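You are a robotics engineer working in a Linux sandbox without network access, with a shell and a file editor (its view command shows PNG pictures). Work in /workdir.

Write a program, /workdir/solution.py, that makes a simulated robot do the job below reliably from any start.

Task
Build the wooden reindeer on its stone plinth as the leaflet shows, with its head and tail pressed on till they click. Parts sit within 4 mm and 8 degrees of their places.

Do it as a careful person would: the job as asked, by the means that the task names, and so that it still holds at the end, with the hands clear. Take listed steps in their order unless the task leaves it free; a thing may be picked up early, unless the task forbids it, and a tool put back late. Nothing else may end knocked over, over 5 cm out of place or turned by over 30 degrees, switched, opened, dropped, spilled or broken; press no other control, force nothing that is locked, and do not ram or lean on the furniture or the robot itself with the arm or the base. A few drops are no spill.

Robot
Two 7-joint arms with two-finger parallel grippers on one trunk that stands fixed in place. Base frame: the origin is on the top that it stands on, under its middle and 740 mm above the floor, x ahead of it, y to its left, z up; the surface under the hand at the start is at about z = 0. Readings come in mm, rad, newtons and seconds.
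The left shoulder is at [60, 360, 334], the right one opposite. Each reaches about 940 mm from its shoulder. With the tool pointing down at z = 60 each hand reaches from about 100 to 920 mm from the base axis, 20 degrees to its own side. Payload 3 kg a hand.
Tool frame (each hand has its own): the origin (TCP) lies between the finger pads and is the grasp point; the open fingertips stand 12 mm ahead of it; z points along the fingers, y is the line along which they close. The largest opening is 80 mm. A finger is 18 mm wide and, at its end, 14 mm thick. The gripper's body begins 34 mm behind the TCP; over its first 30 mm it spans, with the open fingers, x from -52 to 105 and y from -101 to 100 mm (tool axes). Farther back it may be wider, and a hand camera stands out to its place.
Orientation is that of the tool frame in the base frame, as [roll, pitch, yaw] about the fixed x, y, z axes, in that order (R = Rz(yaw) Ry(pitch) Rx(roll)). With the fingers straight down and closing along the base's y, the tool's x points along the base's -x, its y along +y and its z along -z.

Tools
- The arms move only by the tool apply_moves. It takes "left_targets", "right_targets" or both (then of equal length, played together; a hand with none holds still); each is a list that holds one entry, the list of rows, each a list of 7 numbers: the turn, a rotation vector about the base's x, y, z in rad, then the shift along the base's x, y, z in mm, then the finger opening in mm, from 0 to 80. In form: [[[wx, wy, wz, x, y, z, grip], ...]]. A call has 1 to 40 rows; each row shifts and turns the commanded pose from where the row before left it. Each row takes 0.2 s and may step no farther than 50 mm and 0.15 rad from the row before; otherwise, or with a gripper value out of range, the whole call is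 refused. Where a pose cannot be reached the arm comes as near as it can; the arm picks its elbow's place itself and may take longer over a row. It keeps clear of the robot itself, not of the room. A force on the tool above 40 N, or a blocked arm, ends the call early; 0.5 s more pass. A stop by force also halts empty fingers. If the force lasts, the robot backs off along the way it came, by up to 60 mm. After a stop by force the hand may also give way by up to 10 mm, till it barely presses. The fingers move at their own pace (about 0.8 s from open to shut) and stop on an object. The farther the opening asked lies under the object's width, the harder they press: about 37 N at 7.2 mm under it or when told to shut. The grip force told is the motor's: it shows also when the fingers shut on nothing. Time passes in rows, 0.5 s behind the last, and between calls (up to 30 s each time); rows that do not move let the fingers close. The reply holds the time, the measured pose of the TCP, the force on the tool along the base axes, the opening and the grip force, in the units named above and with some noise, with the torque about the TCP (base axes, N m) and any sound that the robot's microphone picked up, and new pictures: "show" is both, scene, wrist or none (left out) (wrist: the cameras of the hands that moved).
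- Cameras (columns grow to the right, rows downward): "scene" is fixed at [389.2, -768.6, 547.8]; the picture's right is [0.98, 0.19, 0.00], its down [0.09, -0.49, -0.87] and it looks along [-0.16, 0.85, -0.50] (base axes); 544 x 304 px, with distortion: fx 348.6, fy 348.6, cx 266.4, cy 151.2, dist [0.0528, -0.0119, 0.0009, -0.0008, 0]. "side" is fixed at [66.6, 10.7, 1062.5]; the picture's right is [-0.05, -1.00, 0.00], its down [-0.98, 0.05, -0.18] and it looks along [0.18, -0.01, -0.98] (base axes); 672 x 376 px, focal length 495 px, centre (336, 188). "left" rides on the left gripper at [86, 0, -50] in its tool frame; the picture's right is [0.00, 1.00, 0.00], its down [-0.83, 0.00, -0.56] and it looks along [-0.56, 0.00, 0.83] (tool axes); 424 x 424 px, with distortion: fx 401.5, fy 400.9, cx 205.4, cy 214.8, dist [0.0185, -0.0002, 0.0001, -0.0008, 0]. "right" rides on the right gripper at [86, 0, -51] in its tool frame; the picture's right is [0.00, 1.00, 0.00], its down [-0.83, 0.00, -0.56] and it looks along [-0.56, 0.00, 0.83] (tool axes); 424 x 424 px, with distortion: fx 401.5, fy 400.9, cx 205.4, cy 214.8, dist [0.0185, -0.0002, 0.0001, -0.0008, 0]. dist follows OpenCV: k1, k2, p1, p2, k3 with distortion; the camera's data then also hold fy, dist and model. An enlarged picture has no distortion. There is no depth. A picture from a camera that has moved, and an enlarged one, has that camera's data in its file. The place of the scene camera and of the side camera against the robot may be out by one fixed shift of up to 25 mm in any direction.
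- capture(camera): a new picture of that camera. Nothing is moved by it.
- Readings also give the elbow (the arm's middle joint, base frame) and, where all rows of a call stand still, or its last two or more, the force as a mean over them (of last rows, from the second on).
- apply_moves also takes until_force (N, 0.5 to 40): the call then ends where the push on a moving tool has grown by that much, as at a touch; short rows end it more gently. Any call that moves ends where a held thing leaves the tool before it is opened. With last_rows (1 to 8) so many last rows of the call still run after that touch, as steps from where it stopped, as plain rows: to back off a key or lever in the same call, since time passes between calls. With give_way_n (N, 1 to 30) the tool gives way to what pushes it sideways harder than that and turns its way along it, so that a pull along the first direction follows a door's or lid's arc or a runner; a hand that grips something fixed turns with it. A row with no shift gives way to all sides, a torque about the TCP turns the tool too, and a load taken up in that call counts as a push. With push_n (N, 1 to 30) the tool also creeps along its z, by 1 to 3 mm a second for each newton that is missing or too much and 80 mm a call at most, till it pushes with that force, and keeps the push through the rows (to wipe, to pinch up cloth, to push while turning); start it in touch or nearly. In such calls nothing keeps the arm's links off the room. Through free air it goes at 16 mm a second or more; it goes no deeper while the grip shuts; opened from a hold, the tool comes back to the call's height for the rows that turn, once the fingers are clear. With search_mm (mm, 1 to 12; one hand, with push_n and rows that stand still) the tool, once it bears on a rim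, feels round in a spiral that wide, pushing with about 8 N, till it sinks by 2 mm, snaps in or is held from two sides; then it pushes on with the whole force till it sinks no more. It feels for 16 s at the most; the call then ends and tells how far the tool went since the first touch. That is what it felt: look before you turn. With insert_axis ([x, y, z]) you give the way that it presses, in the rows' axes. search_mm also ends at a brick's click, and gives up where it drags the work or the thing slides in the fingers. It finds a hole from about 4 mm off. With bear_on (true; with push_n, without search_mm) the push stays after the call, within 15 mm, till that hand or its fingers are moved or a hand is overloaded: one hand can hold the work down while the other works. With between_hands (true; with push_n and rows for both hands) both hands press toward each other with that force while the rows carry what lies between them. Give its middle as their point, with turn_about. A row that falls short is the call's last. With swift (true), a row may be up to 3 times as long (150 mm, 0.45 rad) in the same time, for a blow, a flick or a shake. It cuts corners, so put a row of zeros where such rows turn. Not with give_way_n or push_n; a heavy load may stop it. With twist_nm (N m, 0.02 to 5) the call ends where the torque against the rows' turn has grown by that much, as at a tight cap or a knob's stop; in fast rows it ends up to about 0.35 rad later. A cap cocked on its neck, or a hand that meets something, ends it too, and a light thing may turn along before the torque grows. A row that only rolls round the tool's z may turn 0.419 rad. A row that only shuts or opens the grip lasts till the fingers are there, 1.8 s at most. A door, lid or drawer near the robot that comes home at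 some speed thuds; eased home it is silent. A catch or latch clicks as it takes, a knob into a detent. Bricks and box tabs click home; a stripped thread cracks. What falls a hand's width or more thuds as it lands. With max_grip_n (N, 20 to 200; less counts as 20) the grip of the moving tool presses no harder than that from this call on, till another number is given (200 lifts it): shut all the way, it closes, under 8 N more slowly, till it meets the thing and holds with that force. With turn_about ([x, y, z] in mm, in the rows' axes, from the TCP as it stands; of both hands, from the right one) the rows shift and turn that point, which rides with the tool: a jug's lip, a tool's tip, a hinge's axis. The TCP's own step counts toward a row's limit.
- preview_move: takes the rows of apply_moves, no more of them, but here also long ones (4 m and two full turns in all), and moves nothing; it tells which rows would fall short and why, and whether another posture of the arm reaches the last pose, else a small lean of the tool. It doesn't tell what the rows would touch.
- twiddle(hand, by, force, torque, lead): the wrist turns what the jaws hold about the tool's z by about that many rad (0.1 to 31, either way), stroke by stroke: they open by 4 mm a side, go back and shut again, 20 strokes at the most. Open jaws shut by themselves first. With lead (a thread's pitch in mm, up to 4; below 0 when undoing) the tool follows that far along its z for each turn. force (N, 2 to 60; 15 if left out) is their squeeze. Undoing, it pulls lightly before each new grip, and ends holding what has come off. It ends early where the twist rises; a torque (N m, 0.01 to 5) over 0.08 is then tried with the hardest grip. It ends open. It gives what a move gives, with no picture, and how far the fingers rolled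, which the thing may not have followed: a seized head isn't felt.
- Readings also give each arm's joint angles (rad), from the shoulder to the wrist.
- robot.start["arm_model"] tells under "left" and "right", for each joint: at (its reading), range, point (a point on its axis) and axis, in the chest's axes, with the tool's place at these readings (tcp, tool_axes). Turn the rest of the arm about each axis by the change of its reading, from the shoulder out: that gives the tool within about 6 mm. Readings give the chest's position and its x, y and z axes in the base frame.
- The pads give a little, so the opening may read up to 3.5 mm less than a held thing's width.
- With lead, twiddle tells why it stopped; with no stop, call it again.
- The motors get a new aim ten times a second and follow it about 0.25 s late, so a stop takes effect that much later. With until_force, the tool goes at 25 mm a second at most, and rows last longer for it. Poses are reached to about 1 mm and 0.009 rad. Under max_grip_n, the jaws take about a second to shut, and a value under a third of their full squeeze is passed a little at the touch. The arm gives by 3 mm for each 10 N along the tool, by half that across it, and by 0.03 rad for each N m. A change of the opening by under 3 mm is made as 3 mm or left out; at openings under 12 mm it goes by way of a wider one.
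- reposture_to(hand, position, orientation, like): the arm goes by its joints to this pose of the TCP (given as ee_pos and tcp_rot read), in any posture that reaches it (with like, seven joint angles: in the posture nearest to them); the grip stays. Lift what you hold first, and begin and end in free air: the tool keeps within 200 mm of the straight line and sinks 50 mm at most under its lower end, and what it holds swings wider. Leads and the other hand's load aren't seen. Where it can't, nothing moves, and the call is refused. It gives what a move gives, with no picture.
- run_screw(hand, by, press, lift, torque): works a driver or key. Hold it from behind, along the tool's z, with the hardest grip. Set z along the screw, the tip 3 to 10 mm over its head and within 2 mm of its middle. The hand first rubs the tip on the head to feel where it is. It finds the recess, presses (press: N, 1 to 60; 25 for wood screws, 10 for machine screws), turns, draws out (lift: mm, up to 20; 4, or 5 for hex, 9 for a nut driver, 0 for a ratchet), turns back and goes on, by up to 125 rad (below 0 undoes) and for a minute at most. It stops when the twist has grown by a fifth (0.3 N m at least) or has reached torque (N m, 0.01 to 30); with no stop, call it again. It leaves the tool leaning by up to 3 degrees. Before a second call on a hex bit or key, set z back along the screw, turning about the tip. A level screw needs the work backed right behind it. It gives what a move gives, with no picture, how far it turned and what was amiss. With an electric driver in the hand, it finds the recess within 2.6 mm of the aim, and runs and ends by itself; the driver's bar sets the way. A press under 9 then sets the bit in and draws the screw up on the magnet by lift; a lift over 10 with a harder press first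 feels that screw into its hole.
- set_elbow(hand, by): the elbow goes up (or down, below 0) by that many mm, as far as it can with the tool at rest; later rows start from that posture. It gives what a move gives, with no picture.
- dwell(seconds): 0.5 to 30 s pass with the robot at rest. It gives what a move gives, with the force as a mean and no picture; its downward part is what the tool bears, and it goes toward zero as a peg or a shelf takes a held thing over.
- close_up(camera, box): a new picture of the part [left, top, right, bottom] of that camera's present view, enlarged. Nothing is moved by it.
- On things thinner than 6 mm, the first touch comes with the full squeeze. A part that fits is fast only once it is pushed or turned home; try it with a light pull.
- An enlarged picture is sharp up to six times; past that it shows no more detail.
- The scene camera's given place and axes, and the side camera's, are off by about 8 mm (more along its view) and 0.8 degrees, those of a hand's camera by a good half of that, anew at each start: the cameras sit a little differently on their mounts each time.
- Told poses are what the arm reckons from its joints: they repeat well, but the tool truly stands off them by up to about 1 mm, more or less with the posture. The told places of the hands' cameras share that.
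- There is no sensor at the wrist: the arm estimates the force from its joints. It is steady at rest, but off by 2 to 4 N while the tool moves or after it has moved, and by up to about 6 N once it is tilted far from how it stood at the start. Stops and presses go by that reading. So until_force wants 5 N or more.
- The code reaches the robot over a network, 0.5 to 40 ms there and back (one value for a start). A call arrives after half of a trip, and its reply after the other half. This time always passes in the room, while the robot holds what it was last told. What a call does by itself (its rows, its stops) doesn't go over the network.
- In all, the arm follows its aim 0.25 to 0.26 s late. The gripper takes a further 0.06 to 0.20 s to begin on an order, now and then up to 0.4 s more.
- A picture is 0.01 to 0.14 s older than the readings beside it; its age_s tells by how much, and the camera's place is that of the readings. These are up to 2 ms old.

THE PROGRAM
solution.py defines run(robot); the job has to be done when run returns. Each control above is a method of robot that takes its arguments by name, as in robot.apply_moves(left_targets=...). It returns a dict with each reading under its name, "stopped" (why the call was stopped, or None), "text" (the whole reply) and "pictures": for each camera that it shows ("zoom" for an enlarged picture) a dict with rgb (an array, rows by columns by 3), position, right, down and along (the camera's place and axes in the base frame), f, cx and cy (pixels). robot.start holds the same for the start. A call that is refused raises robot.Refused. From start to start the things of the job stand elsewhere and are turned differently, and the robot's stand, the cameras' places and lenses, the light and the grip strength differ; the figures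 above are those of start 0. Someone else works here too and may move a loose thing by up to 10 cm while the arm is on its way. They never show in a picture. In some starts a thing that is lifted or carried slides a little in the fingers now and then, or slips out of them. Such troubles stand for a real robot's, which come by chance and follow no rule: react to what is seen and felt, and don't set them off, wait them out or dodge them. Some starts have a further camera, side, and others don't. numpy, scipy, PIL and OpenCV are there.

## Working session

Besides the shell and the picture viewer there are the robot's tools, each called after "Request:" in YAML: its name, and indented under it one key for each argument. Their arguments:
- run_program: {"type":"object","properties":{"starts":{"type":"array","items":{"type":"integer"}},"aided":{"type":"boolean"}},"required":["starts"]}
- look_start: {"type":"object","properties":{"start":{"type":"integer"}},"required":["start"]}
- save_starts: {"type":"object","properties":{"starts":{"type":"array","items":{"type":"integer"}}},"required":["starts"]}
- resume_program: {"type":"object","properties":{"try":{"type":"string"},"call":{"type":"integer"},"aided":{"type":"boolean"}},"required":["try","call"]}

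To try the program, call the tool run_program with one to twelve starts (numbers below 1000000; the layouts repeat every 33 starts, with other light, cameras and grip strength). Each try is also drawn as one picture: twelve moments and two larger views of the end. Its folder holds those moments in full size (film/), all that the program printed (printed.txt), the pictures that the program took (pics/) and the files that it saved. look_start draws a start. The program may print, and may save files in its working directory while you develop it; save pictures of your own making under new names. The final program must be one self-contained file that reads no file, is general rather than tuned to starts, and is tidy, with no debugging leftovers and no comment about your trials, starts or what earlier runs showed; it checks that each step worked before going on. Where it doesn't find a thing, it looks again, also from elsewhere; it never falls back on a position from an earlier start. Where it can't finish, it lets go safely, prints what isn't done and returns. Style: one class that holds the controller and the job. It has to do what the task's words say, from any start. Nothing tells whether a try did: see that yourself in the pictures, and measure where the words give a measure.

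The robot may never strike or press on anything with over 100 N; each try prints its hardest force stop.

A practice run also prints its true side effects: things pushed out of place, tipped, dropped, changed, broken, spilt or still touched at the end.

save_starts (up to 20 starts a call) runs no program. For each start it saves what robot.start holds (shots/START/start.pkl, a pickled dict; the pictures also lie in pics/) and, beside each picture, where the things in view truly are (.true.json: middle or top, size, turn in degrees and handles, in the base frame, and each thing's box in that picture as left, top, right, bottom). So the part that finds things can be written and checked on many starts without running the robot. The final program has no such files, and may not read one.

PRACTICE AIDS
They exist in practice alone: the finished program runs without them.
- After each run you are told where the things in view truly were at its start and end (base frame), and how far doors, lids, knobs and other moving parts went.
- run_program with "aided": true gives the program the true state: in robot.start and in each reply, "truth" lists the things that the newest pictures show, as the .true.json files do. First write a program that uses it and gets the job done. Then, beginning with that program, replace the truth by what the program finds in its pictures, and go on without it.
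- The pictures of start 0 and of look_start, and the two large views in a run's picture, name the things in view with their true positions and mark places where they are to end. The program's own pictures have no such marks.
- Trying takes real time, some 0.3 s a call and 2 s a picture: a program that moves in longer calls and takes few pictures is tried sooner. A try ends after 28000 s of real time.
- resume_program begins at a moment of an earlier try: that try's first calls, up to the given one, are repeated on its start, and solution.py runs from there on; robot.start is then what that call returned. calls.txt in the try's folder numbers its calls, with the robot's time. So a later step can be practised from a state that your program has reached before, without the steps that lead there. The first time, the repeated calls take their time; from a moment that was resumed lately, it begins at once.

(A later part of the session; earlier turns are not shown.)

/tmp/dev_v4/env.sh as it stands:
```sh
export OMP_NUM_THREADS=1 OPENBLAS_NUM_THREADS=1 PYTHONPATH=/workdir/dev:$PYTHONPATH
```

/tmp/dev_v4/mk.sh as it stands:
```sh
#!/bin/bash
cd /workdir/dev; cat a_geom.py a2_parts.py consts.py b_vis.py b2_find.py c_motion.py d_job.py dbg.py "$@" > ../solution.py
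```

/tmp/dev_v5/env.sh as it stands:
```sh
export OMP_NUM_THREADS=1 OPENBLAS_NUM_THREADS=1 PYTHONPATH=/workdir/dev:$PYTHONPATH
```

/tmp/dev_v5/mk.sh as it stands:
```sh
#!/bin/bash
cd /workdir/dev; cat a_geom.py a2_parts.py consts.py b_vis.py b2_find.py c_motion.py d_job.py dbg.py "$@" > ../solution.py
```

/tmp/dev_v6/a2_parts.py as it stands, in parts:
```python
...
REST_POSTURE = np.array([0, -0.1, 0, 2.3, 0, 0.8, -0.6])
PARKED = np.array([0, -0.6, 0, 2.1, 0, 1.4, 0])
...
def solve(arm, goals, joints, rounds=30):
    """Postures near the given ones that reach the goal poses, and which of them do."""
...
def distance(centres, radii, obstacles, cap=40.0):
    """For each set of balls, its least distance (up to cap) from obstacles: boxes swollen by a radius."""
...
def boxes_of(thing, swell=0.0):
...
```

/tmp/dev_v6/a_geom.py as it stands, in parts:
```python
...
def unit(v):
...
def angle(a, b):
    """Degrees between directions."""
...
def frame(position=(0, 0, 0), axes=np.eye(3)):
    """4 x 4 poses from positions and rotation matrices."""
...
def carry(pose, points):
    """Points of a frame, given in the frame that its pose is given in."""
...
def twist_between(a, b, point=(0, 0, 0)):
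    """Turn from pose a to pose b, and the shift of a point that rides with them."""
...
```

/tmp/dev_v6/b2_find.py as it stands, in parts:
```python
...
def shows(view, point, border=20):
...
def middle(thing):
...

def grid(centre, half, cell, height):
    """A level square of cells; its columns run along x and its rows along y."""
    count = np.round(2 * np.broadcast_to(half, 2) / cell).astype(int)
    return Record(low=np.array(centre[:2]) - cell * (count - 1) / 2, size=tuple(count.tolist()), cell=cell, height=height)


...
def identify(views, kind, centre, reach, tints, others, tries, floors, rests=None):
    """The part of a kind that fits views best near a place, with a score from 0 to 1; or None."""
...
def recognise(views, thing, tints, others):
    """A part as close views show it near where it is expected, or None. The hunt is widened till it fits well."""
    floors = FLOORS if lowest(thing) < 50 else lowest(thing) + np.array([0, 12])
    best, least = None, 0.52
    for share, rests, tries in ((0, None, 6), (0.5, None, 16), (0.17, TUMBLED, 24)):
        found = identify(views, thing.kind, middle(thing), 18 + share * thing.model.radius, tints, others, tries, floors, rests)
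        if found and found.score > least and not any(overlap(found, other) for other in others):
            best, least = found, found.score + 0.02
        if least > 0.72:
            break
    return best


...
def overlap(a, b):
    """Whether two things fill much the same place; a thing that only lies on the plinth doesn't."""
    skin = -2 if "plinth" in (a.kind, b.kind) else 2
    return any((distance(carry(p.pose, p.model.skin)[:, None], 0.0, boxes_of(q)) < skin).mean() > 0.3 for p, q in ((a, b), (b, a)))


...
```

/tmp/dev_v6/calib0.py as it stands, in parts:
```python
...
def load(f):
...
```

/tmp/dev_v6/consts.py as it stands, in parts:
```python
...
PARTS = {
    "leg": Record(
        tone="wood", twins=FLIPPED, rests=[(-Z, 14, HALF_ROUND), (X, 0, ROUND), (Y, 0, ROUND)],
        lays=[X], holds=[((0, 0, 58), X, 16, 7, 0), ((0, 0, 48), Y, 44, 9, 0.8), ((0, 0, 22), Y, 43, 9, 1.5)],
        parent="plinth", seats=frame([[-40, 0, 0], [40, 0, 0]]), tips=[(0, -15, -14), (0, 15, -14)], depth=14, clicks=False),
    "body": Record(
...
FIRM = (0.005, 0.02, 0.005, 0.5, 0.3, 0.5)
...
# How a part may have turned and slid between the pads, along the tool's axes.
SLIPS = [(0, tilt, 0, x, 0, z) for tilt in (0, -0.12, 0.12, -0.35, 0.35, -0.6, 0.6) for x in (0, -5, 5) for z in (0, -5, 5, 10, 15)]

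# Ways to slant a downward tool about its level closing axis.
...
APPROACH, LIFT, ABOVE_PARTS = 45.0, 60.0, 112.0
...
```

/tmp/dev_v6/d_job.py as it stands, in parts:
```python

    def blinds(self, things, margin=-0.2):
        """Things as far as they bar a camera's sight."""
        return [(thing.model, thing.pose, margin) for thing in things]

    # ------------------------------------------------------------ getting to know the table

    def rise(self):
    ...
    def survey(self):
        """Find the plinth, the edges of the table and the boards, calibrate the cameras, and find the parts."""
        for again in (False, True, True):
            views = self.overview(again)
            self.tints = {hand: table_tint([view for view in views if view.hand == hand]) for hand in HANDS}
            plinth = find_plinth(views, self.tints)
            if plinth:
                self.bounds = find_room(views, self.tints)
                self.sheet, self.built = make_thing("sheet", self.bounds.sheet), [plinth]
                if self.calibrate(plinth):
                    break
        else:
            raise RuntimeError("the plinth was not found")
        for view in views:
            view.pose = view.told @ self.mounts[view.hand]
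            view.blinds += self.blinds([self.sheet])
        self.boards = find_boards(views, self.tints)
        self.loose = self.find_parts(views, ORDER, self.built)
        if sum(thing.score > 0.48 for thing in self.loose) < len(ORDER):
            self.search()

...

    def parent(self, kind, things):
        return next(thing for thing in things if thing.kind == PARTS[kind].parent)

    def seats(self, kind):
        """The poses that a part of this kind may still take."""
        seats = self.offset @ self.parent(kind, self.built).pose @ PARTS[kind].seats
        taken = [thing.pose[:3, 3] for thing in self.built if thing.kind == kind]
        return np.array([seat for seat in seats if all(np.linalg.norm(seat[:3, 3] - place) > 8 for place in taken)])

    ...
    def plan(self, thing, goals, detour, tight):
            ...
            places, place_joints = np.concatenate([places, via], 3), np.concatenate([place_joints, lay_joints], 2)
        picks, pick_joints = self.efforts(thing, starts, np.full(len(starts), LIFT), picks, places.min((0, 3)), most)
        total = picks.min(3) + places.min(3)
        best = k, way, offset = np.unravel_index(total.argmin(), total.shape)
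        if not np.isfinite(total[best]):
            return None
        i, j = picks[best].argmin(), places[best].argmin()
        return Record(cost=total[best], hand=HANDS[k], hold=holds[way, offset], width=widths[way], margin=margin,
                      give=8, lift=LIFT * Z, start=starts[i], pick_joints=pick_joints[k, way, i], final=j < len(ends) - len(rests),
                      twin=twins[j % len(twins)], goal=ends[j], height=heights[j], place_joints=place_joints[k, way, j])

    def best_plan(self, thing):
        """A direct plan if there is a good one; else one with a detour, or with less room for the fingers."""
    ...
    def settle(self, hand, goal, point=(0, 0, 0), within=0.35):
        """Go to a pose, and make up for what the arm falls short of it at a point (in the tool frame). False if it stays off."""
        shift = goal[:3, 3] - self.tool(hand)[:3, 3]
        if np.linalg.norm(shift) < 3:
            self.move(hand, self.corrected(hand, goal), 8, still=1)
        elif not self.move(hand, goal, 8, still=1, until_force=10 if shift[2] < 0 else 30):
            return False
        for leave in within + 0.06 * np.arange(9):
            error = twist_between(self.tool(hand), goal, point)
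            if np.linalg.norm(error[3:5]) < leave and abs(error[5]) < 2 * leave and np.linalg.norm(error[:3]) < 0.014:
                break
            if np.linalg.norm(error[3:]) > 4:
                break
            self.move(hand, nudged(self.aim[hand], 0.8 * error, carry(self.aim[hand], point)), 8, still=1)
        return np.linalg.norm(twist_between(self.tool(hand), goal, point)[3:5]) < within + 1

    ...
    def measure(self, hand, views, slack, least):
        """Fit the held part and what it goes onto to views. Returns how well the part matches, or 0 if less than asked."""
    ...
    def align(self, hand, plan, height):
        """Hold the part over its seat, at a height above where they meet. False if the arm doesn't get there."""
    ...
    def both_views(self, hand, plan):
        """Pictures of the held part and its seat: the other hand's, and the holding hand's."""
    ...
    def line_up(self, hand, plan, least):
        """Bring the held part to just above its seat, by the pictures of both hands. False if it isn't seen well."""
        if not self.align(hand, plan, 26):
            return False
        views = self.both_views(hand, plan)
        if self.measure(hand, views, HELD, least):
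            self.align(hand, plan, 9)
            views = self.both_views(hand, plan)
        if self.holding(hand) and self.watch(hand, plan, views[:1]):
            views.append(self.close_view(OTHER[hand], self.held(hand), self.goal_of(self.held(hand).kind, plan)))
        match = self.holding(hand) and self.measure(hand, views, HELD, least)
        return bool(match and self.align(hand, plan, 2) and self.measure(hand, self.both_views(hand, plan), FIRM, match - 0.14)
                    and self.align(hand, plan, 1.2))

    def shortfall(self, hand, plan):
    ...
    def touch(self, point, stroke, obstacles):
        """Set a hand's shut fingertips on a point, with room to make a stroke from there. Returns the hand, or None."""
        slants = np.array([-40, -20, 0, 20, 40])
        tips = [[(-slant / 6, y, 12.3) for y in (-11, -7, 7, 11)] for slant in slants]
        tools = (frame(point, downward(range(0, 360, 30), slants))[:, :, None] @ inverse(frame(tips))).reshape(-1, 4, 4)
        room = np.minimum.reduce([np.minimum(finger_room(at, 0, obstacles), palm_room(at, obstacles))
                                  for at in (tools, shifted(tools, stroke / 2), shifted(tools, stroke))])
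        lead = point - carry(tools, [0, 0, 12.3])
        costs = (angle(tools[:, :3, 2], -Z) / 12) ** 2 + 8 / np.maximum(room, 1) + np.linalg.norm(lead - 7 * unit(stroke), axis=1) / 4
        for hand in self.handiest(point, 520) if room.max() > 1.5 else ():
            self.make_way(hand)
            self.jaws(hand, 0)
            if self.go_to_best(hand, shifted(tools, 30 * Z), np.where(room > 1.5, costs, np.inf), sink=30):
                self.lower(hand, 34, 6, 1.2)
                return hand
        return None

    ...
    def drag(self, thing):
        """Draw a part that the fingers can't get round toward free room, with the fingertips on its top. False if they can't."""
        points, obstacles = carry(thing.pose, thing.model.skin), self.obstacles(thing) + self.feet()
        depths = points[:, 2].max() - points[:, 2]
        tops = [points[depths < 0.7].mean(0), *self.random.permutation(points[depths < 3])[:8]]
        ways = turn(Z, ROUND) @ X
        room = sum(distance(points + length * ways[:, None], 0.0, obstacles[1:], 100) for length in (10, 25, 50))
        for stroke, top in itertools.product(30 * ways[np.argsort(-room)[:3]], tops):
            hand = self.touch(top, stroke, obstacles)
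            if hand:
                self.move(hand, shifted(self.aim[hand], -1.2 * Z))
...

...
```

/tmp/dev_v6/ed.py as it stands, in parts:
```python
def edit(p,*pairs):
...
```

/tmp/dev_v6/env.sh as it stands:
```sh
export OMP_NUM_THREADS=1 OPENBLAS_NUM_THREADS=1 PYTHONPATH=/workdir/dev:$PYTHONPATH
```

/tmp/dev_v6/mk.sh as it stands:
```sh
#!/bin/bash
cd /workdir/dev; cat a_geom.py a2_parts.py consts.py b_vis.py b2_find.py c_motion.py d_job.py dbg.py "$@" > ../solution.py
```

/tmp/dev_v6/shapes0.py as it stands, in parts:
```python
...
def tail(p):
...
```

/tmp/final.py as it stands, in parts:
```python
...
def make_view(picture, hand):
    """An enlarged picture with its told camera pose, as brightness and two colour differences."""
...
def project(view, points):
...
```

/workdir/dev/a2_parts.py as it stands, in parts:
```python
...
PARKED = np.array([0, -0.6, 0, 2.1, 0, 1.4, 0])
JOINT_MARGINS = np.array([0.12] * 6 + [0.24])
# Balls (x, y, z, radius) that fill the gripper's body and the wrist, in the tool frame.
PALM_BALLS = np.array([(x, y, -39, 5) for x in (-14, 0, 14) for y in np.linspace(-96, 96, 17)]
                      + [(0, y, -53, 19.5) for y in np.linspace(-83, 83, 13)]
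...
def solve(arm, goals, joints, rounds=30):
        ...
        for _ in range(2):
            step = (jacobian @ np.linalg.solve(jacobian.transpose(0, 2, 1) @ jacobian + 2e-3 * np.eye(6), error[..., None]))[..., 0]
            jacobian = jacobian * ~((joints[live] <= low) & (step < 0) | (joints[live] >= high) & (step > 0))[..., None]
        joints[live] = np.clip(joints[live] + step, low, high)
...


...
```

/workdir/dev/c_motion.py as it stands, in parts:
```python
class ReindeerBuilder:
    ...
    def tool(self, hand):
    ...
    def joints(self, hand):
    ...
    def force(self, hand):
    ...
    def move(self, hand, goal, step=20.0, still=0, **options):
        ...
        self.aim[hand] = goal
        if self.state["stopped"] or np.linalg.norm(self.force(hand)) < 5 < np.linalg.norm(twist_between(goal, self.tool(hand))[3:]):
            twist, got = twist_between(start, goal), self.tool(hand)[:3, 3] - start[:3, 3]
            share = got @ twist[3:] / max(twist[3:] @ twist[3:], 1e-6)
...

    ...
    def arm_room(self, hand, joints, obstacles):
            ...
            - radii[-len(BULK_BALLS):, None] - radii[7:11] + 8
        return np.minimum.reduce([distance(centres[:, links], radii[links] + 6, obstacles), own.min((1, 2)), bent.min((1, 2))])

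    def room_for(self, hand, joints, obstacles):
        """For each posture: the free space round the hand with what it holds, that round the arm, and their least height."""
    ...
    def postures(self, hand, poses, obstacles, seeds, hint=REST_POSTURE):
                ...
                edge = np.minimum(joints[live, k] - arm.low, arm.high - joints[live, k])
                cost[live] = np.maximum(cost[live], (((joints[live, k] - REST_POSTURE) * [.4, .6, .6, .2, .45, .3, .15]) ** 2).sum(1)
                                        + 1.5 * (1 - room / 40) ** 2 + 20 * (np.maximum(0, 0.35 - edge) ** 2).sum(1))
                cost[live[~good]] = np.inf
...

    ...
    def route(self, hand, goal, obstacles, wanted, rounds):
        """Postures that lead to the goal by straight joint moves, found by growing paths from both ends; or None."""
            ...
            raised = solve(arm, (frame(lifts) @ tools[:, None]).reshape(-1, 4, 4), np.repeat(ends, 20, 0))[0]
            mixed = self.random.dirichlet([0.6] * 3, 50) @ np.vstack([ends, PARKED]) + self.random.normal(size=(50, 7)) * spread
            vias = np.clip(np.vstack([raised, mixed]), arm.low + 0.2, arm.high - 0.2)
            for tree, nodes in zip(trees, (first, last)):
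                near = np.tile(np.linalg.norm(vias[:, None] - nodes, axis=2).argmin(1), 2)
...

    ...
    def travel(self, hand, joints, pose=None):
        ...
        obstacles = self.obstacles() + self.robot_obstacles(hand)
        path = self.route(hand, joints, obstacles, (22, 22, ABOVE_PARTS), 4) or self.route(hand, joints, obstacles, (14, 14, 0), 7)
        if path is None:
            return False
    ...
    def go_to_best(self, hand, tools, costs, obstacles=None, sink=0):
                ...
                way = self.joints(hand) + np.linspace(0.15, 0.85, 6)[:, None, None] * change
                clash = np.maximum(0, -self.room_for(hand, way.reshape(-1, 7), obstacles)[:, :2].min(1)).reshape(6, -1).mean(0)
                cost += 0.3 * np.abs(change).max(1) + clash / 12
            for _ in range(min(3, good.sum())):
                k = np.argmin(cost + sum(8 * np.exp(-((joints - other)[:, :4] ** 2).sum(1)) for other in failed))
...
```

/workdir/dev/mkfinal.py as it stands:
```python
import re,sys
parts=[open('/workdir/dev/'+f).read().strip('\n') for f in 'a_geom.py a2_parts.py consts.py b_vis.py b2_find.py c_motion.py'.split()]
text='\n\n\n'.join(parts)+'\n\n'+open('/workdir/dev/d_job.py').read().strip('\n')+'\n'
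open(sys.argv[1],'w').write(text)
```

View /tmp/m.png

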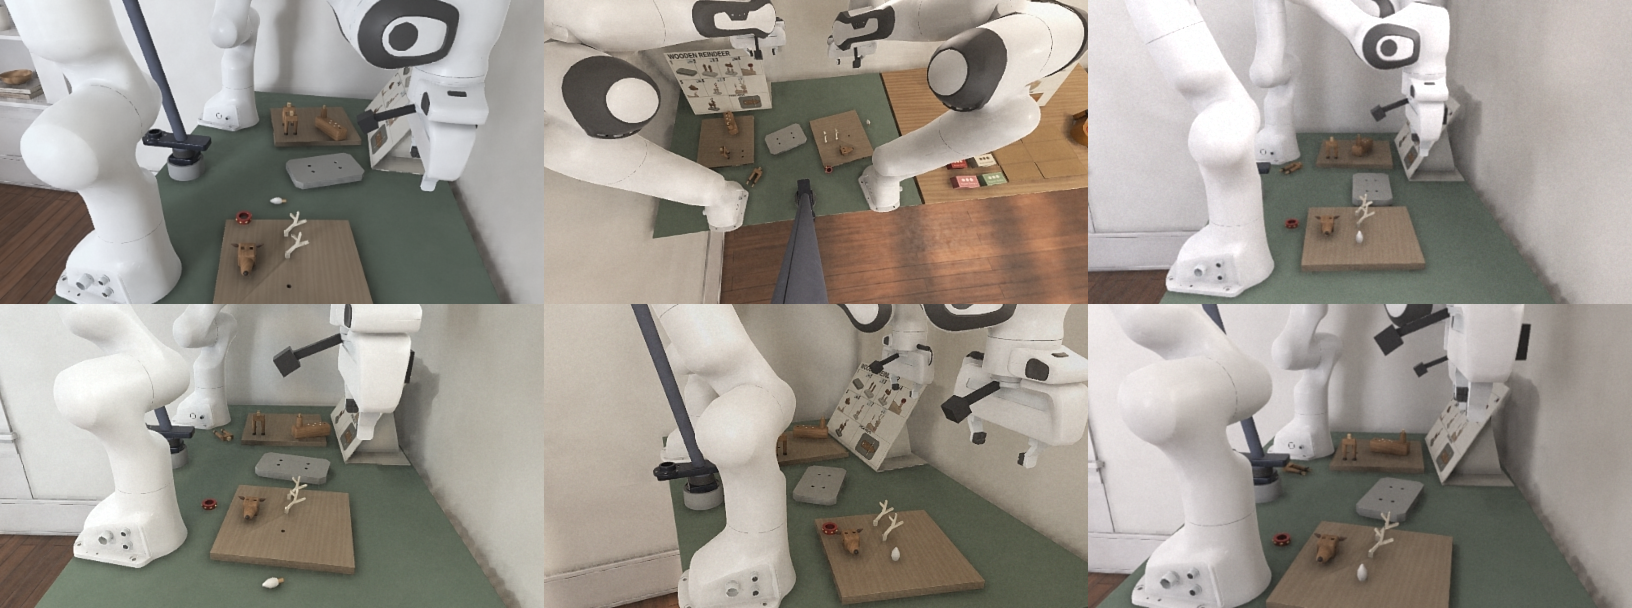

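```bash
cd /workdir; . dev/env.sh; rm -f /tmp/m.png; cat > /tmp/t21.py <<'E'
from cases import *
import re
ims=[]
for f in sorted(glob.glob('/workdir/runs/0[12][09]_*/log.pkl'))[-8:]:
    log=pickle.load(open(f,'rb')); best=None
    pose=frame([535,225,0])
    W=(420,280); 
    face=carry(pose,[[0,210,0],[0,-210,0],[90,-210,265],[90,210,265]]); n=unit([-265,0,90])
    cand=[]
    for name,k,r in log:
        if name=='close_up':
            v=make_view(r['pictures']['zoom'],k['camera'])
            pts=np.array([[a*b,(1-a)*b,(1-a)*(1-b),a*(1-b)] for a in np.linspace(0,1,6) for b in np.linspace(0,1,6)])@face
            loc=(pts-v.pose[:3,3])@v.pose[:3,2]
            s=np.mean([shows(v,p,0) and l>50 for p,l in zip(pts,loc)])*max(0,unit(v.pose[:3,3]-face.mean(0))@n)**.5
            cand.append((s,v))
    v=max(cand,key=lambda c:c[0])[1]
    H=cv2.getPerspectiveTransform(project(v,face).astype(np.float32),np.float32([[30,330],[450,330],[450,50],[30,50]]))
    ims.append(cv2.warpPerspective(v.rgb[...,::-1],H,(480,360)))
cv2.imwrite('/tmp/m.png',np.vstack([np.hstack(ims[:4]),np.hstack(ims[4:])]))
E
python /tmp/t21.py; cd dev; python - <<'E'
from ed import edit
edit('a2_parts.py',('''            step = (jacobian @ np.linalg.solve(jacobian.transpose(0, 2, 1) @ jacobian + 2e-3 * np.eye(6), error[..., None]))[..., 0]
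''','''            damped = jacobian.transpose(0, 2, 1) @ jacobian + 2e-3 * np.eye(6)
            step = (jacobian @ np.linalg.solve(damped, error[..., None]))[..., 0]
'''))
edit('consts.py',('''SLIPS = [(0, tilt, 0, x, 0, z) for tilt in (0, -0.12, 0.12, -0.35, 0.35, -0.6, 0.6) for x in (0, -5, 5) for z in (0, -5, 5, 10, 15)]''',
'''SLIPS = [(0, tilt, 0, x, 0, z) for tilt in (0, -0.12, 0.12, -0.35, 0.35, -0.6, 0.6)
         for x in (0, -5, 5) for z in (0, -5, 5, 10, 15)]'''))
edit('b2_find.py',('''        found = identify(views, thing.kind, middle(thing), 18 + share * thing.model.radius, tints, others, tries, floors, rests)
''','''        reach = 18 + share * thing.model.radius
        found = identify(views, thing.kind, middle(thing), reach, tints, others, tries, floors, rests)
'''),('''    return any((distance(carry(p.pose, p.model.skin)[:, None], 0.0, boxes_of(q)) < skin).mean() > 0.3 for p, q in ((a, b), (b, a)))''',
'''    return any((distance(carry(p.pose, p.model.skin)[:, None], 0.0, boxes_of(q)) < skin).mean() > 0.3
               for p, q in ((a, b), (b, a)))'''),
('''def grid(centre''','''def blinds_of(things, margin=-0.2):
    """Things as far as they bar a camera's sight."""
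    return [(thing.model, thing.pose, margin) for thing in things]


def parent_of(kind, things):
    """The one of these things that a part of this kind goes onto."""
    return next(thing for thing in things if thing.kind == PARTS[kind].parent)


def grid(centre'''))
edit('c_motion.py',('''        if self.state["stopped"] or np.linalg.norm(self.force(hand)) < 5 < np.linalg.norm(twist_between(goal, self.tool(hand))[3:]):
''','''        short_by = np.linalg.norm(twist_between(goal, self.tool(hand))[3:])
        if self.state["stopped"] or (short_by > 5 and np.linalg.norm(self.force(hand)) < 5):
'''),
('''        return np.minimum.reduce([distance(centres[:, links], radii[links] + 6, obstacles), own.min((1, 2)), bent.min((1, 2))])
''','''        outer = distance(centres[:, links], radii[links] + 6, obstacles)
        return np.minimum.reduce([outer, own.min((1, 2)), bent.min((1, 2))])
'''),
('''                cost[live] = np.maximum(cost[live], (((joints[live, k] - REST_POSTURE) * [.4, .6, .6, .2, .45, .3, .15]) ** 2).sum(1)
''','''                cost[live] = np.maximum(cost[live], (((joints[live, k] - REST_POSTURE) * JOINT_COSTS) ** 2).sum(1)
'''),
('''            mixed = self.random.dirichlet([0.6] * 3, 50) @ np.vstack([ends, PARKED]) + self.random.normal(size=(50, 7)) * spread
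''','''            mixed = self.random.dirichlet([0.6] * 3, 50) @ np.vstack([ends, PARKED])
            mixed += self.random.normal(size=(50, 7)) * spread
'''),
('''        path = self.route(hand, joints, obstacles, (22, 22, ABOVE_PARTS), 4) or self.route(hand, joints, obstacles, (14, 14, 0), 7)
''','''        path = (self.route(hand, joints, obstacles, (22, 22, ABOVE_PARTS), 4)
                or self.route(hand, joints, obstacles, (14, 14, 0), 7))
'''),
('''                clash = np.maximum(0, -self.room_for(hand, way.reshape(-1, 7), obstacles)[:, :2].min(1)).reshape(6, -1).mean(0)
                cost += 0.3 * np.abs(change).max(1) + clash / 12
''','''                clash = np.maximum(0, -self.room_for(hand, way.reshape(-1, 7), obstacles)[:, :2].min(1))
                cost += 0.3 * np.abs(change).max(1) + clash.reshape(6, -1).mean(0) / 12
'''))
edit('a2_parts.py',('''JOINT_MARGINS = np.array([0.12] * 6 + [0.24])
''','''JOINT_MARGINS = np.array([0.12] * 6 + [0.24])
JOINT_COSTS = np.array([0.4, 0.6, 0.6, 0.2, 0.45, 0.3, 0.15])
'''))
edit('d_job.py',('''                      give=8, lift=LIFT * Z, start=starts[i], pick_joints=pick_joints[k, way, i], final=j < len(ends) - len(rests),
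                      twin=twins[j % len(twins)], goal=ends[j], height=heights[j], place_joints=place_joints[k, way, j])
''','''                      give=8, lift=LIFT * Z, start=starts[i], pick_joints=pick_joints[k, way, i],
                      final=j < len(ends) - len(rests), twin=twins[j % len(twins)], goal=ends[j], height=heights[j],
                      place_joints=place_joints[k, way, j])
'''),
('''Go to a pose, and make up for what the arm falls short of it at a point (in the tool frame). False if it stays off.''','''Go to a pose, and make up for what the arm falls short of it at a point of the tool. False if it stays off.'''),
('''        return bool(match and self.align(hand, plan, 2) and self.measure(hand, self.both_views(hand, plan), FIRM, match - 0.14)
                    and self.align(hand, plan, 1.2))
''','''        return bool(match and self.align(hand, plan, 2)
                    and self.measure(hand, self.both_views(hand, plan), FIRM, match - 0.14) and self.align(hand, plan, 1.2))
'''),
('''        costs = (angle(tools[:, :3, 2], -Z) / 12) ** 2 + 8 / np.maximum(room, 1) + np.linalg.norm(lead - 7 * unit(stroke), axis=1) / 4
''','''        costs = (angle(tools[:, :3, 2], -Z) / 12) ** 2 + 8 / np.maximum(room, 1) \\
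            + np.linalg.norm(lead - 7 * unit(stroke), axis=1) / 4
'''),
('''Draw a part that the fingers can't get round toward free room, with the fingertips on its top. False if they can't.''','''Draw a cramped part toward free room, with the fingertips on its top. False if they can't get there.'''),
('''
    def blinds(self, things, margin=-0.2):
        """Things as far as they bar a camera's sight."""
        return [(thing.model, thing.pose, margin) for thing in things]

''',''),
('''    def parent(self, kind, things):
        return next(thing for thing in things if thing.kind == PARTS[kind].parent)

''',''))
s=open('d_job.py').read().replace('self.blinds(','blinds_of(').replace('self.parent(','parent_of('); open('d_job.py','w').write(s)
s=open('a_geom.py').read()
open('a_geom.py','w').write('''"""Builds the wooden reindeer on its plinth: two leg pairs, body, collar, head, two antlers and tail.

Things are found by fitting models of their shapes to the pictures of the hand cameras. One hand carries each part
while the other watches it meet its seat. Lengths are in mm, and poses are 4 x 4 matrices in the base frame.
"""
'''+s)
E
cd ..; grep -n "self.blinds\|self.parent\|s\.parent(\|s\.blinds(" dev/*.py; grep -n -A1 "blinds_of(" dev/d_job.py | grep -B1 "^[0-9]*-  " | head -30; head -4 dev/d_job.py; tail -3 dev/c_motion.py
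```

```text
68:            view.blinds += blinds_of([self.sheet])
69-        self.boards = find_boards(views, self.tints)
--
80:                if self.look(hand, carry(plinth.pose, [along, 0, 0]), 55, [reach, reach + 40], own, blinds_of([self.sheet]),
81-                             self.obstacles() + self.robot_obstacles(hand) + unseen):
--
97:            view.blinds += blinds_of([self.sheet])
98-        self.follow_plinth(views)
--
130:            if self.look(hand, points, elevation, [reach, reach + 60], views, blinds_of([*blinds, self.sheet])):
131-                views.append(self.snap(hand, np.mean(points, 0), span))
--
364:            view.blinds += blinds_of(others) + blinds_of(self.boards, -1)
365-            seen = fitted([view], make_thing(thing.kind, thing.pose, KNOWN), (2.5, 1.5, 1, 0.6, 0.4))
--
467:        blinds = blinds_of(self.built + self.loose + [self.sheet]) + [
468-            (thing.model, hover, -0.2), (hand_shape(round(self.gap(hand)), True), hover @ inverse(self.load[hand].grip), 3)]
    # ------------------------------------------------------------ getting to know the table

    def rise(self):
        """Lift both hands clear of whatever stands on the table, and park them."""
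        tools, index = self.view_poses(hand, target, directions, ranges, np.arange(0, 360, 40))
        far = np.linalg.norm(self.camera(hand, tools)[:, :3, 3] - target, axis=1) - ranges[0]
        return self.go_to_best(hand, tools, costs[index] + np.abs(far) / 120, obstacles)Traceback (most recent call last):
  File "/tmp/t21.py", line 12, in <module>
    v=make_view(r['pictures']['zoom'],k['camera'])
      ^^^^^^^^^
NameError: name 'make_view' is not defined
```

View /tmp/m.png

```text
The path /tmp/m.png does not exist. Please provide a valid path.
```

```bash
cd /workdir; . dev/env.sh; ./dev/mk.sh; python /tmp/t21.py
```

```text
(no output)
```

View /tmp/m.png

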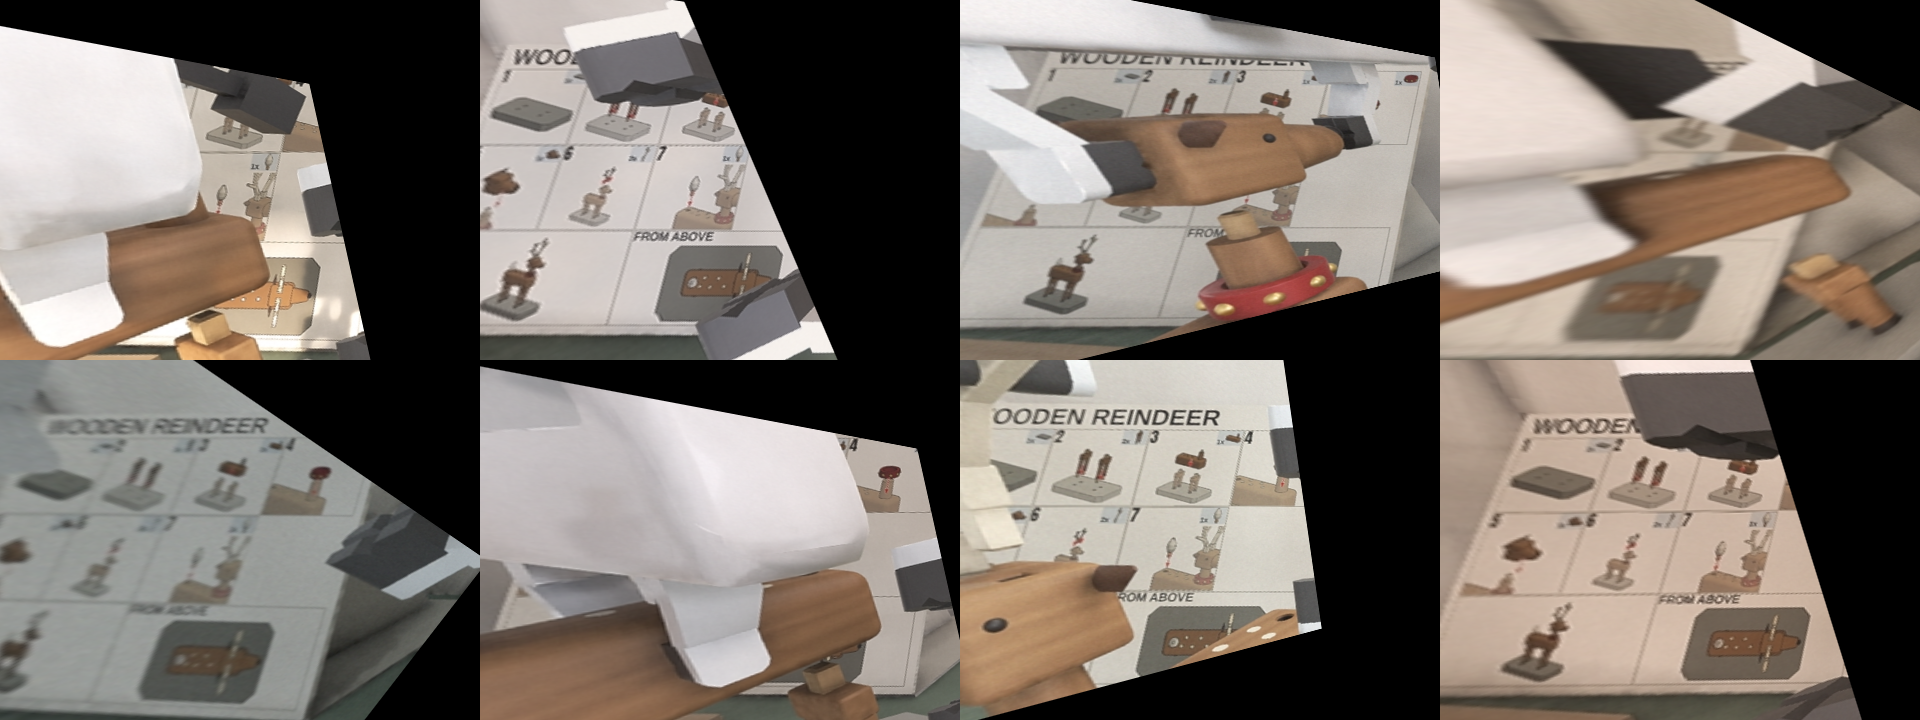

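```bash
cd /workdir; python -c "
import json
d=json.load(open('shots/5/pics/000_scene.true.json')); print(json.dumps(d)[:2500])"; cat dev/sum.py
```

```text
{"time_s": 0.0, "things": [{"name": "stone plinth", "centre": [320.0, 72.0, 11.0], "size": [200.0, 120.0, 22.0], "yaw": 110.0, "tilt": 0, "foot_top_z": [0.0, 22.0], "box": [221, 123, 262, 156]}, {"name": "leg pair", "centre": [138.0, 234.0, 8.0], "size": [16.0, 44.0, 98.0], "yaw": 146.0, "tilt": 89, "foot_top_z": [-1.0, 17.0], "box": [202, 167, 218, 187]}, {"name": "leg pair", "centre": [259.0, 363.0, 53.0], "size": [16.0, 44.0, 98.0], "yaw": -90.0, "tilt": 0, "foot_top_z": [4.0, 102.0], "box": [176, 146, 186, 159]}, {"name": "reindeer body", "centre": [435.0, 352.0, 60.0], "size": [128.0, 42.0, 83.0], "yaw": -164.0, "tilt": 0, "foot_top_z": [18.0, 101.0], "box": [179, 111, 194, 135]}, {"name": "red collar", "centre": [128.0, -129.0, 16.0], "size": [35.0, 35.0, 12.0], "yaw": 170.0, "tilt": 42, "foot_top_z": [-2.0, 35.0], "box": [281, 165, 288, 173]}, {"name": "antler", "centre": [297.0, -132.0, 44.0], "size": [8.0, 44.0, 78.0], "yaw": -81.0, "tilt": 3, "foot_top_z": [4.0, 84.0], "box": [279, 131, 283, 143]}, {"name": "antler", "centre": [306.0, -191.0, 44.0], "size": [8.0, 44.0, 78.0], "yaw": -81.0, "tilt": 3, "foot_top_z": [4.0, 84.0], "box": [290, 128, 294, 139]}, {"name": "reindeer head", "centre": [213.0, -234.0, 34.0], "size": [69.0, 66.0, 32.0], "yaw": -81.0, "tilt": 0, "foot_top_z": [18.0, 50.0], "box": [295, 145, 310, 156]}, {"name": "white tail", "centre": [370.0, -386.0, 8.0], "size": [17.0, 17.0, 40.0], "yaw": -3.0, "tilt": 93, "foot_top_z": [-1.0, 18.0]}, {"name": "reindeer leaflet", "centre": [625.0, 349.0, 133.0], "size": [420.0, 193.0, 265.0], "yaw": -90.0, "tilt": 0, "foot_top_z": [0.0, 265.0], "box":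 [119, 45, 228, 115]}, {"name": "second reindeer parts board", "centre": [296.0, -218.0, 13.0], "size": [270.0, 280.0, 26.0], "yaw": -81.0, "tilt": 0, "foot_top_z": [0.0, 26.0], "box": [265, 109, 330, 169]}]}
import sys,re,glob
for pat in sys.argv[1:]:
  for d in sorted(glob.glob('/workdir/runs/'+pat+'*')):
    print('==',d.split('/')[-1]); skip=False
    for l in open(d+'/trace.txt').read().split('\n'):
        m=re.match(r'(\d+) (\w+): (.*)',l)
        if not m:
            if re.search('SABOT|STOP|REFUSED|PREVIEW|Error|real|thud|crack',l): print(l.strip()[:150].replace('; the commanded pose is now the measured one',''))
            continue
        n,k,t=m.groups(); nums=lambda key:[float(x) for x in re.search(key+r' \[([^\]]*)\]',t).group(1).split()]
        show=False
        if k=='calibrate': show=t.startswith('False') or min(nums('agree'))<.55
        elif k=='inspect': show=t.startswith('False') or min(nums('agree') or [0])<.58
        elif k=='best_plan': show=t.startswith(('None','DETOUR')) or float(re.search(r'cost (\S+)',t).group(1))>6; t=t.split(' goal')[0]
        elif k=='pick': show=t.startswith('False') or min(nums('agree'))<.5 or max(map(abs,nums('shift')))>3
        elif k=='measure':
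            h=nums('inhand'); show=t.startswith('False') or min(nums('agree'))<.63 or (max(map(abs,h[3:]))>4 or max(map(abs,h[:3]))>7) and not skip
            skip=skip or show; t=re.sub(r' base \[[^\]]*\]','',t)
        elif k=='align': show=max(map(abs,nums('off')[3:5]))>.6
        elif k=='lower': show=False
        elif k=='press': show='True' not in t
        elif k=='seen_on_seat': show=t.startswith('NONE') or min(nums('agree'))<.63 or max(map(abs,nums('off')[3:]))>1.3 or max(map(abs,nums('off')[:2]))>4.5
        elif k=='fit_part': show='FALSE' in t; skip=False
        elif k=='survey': show=False
        else: show=True
        if show: print(n,k,re.sub(r'\s+',' ',t)[:170])
```

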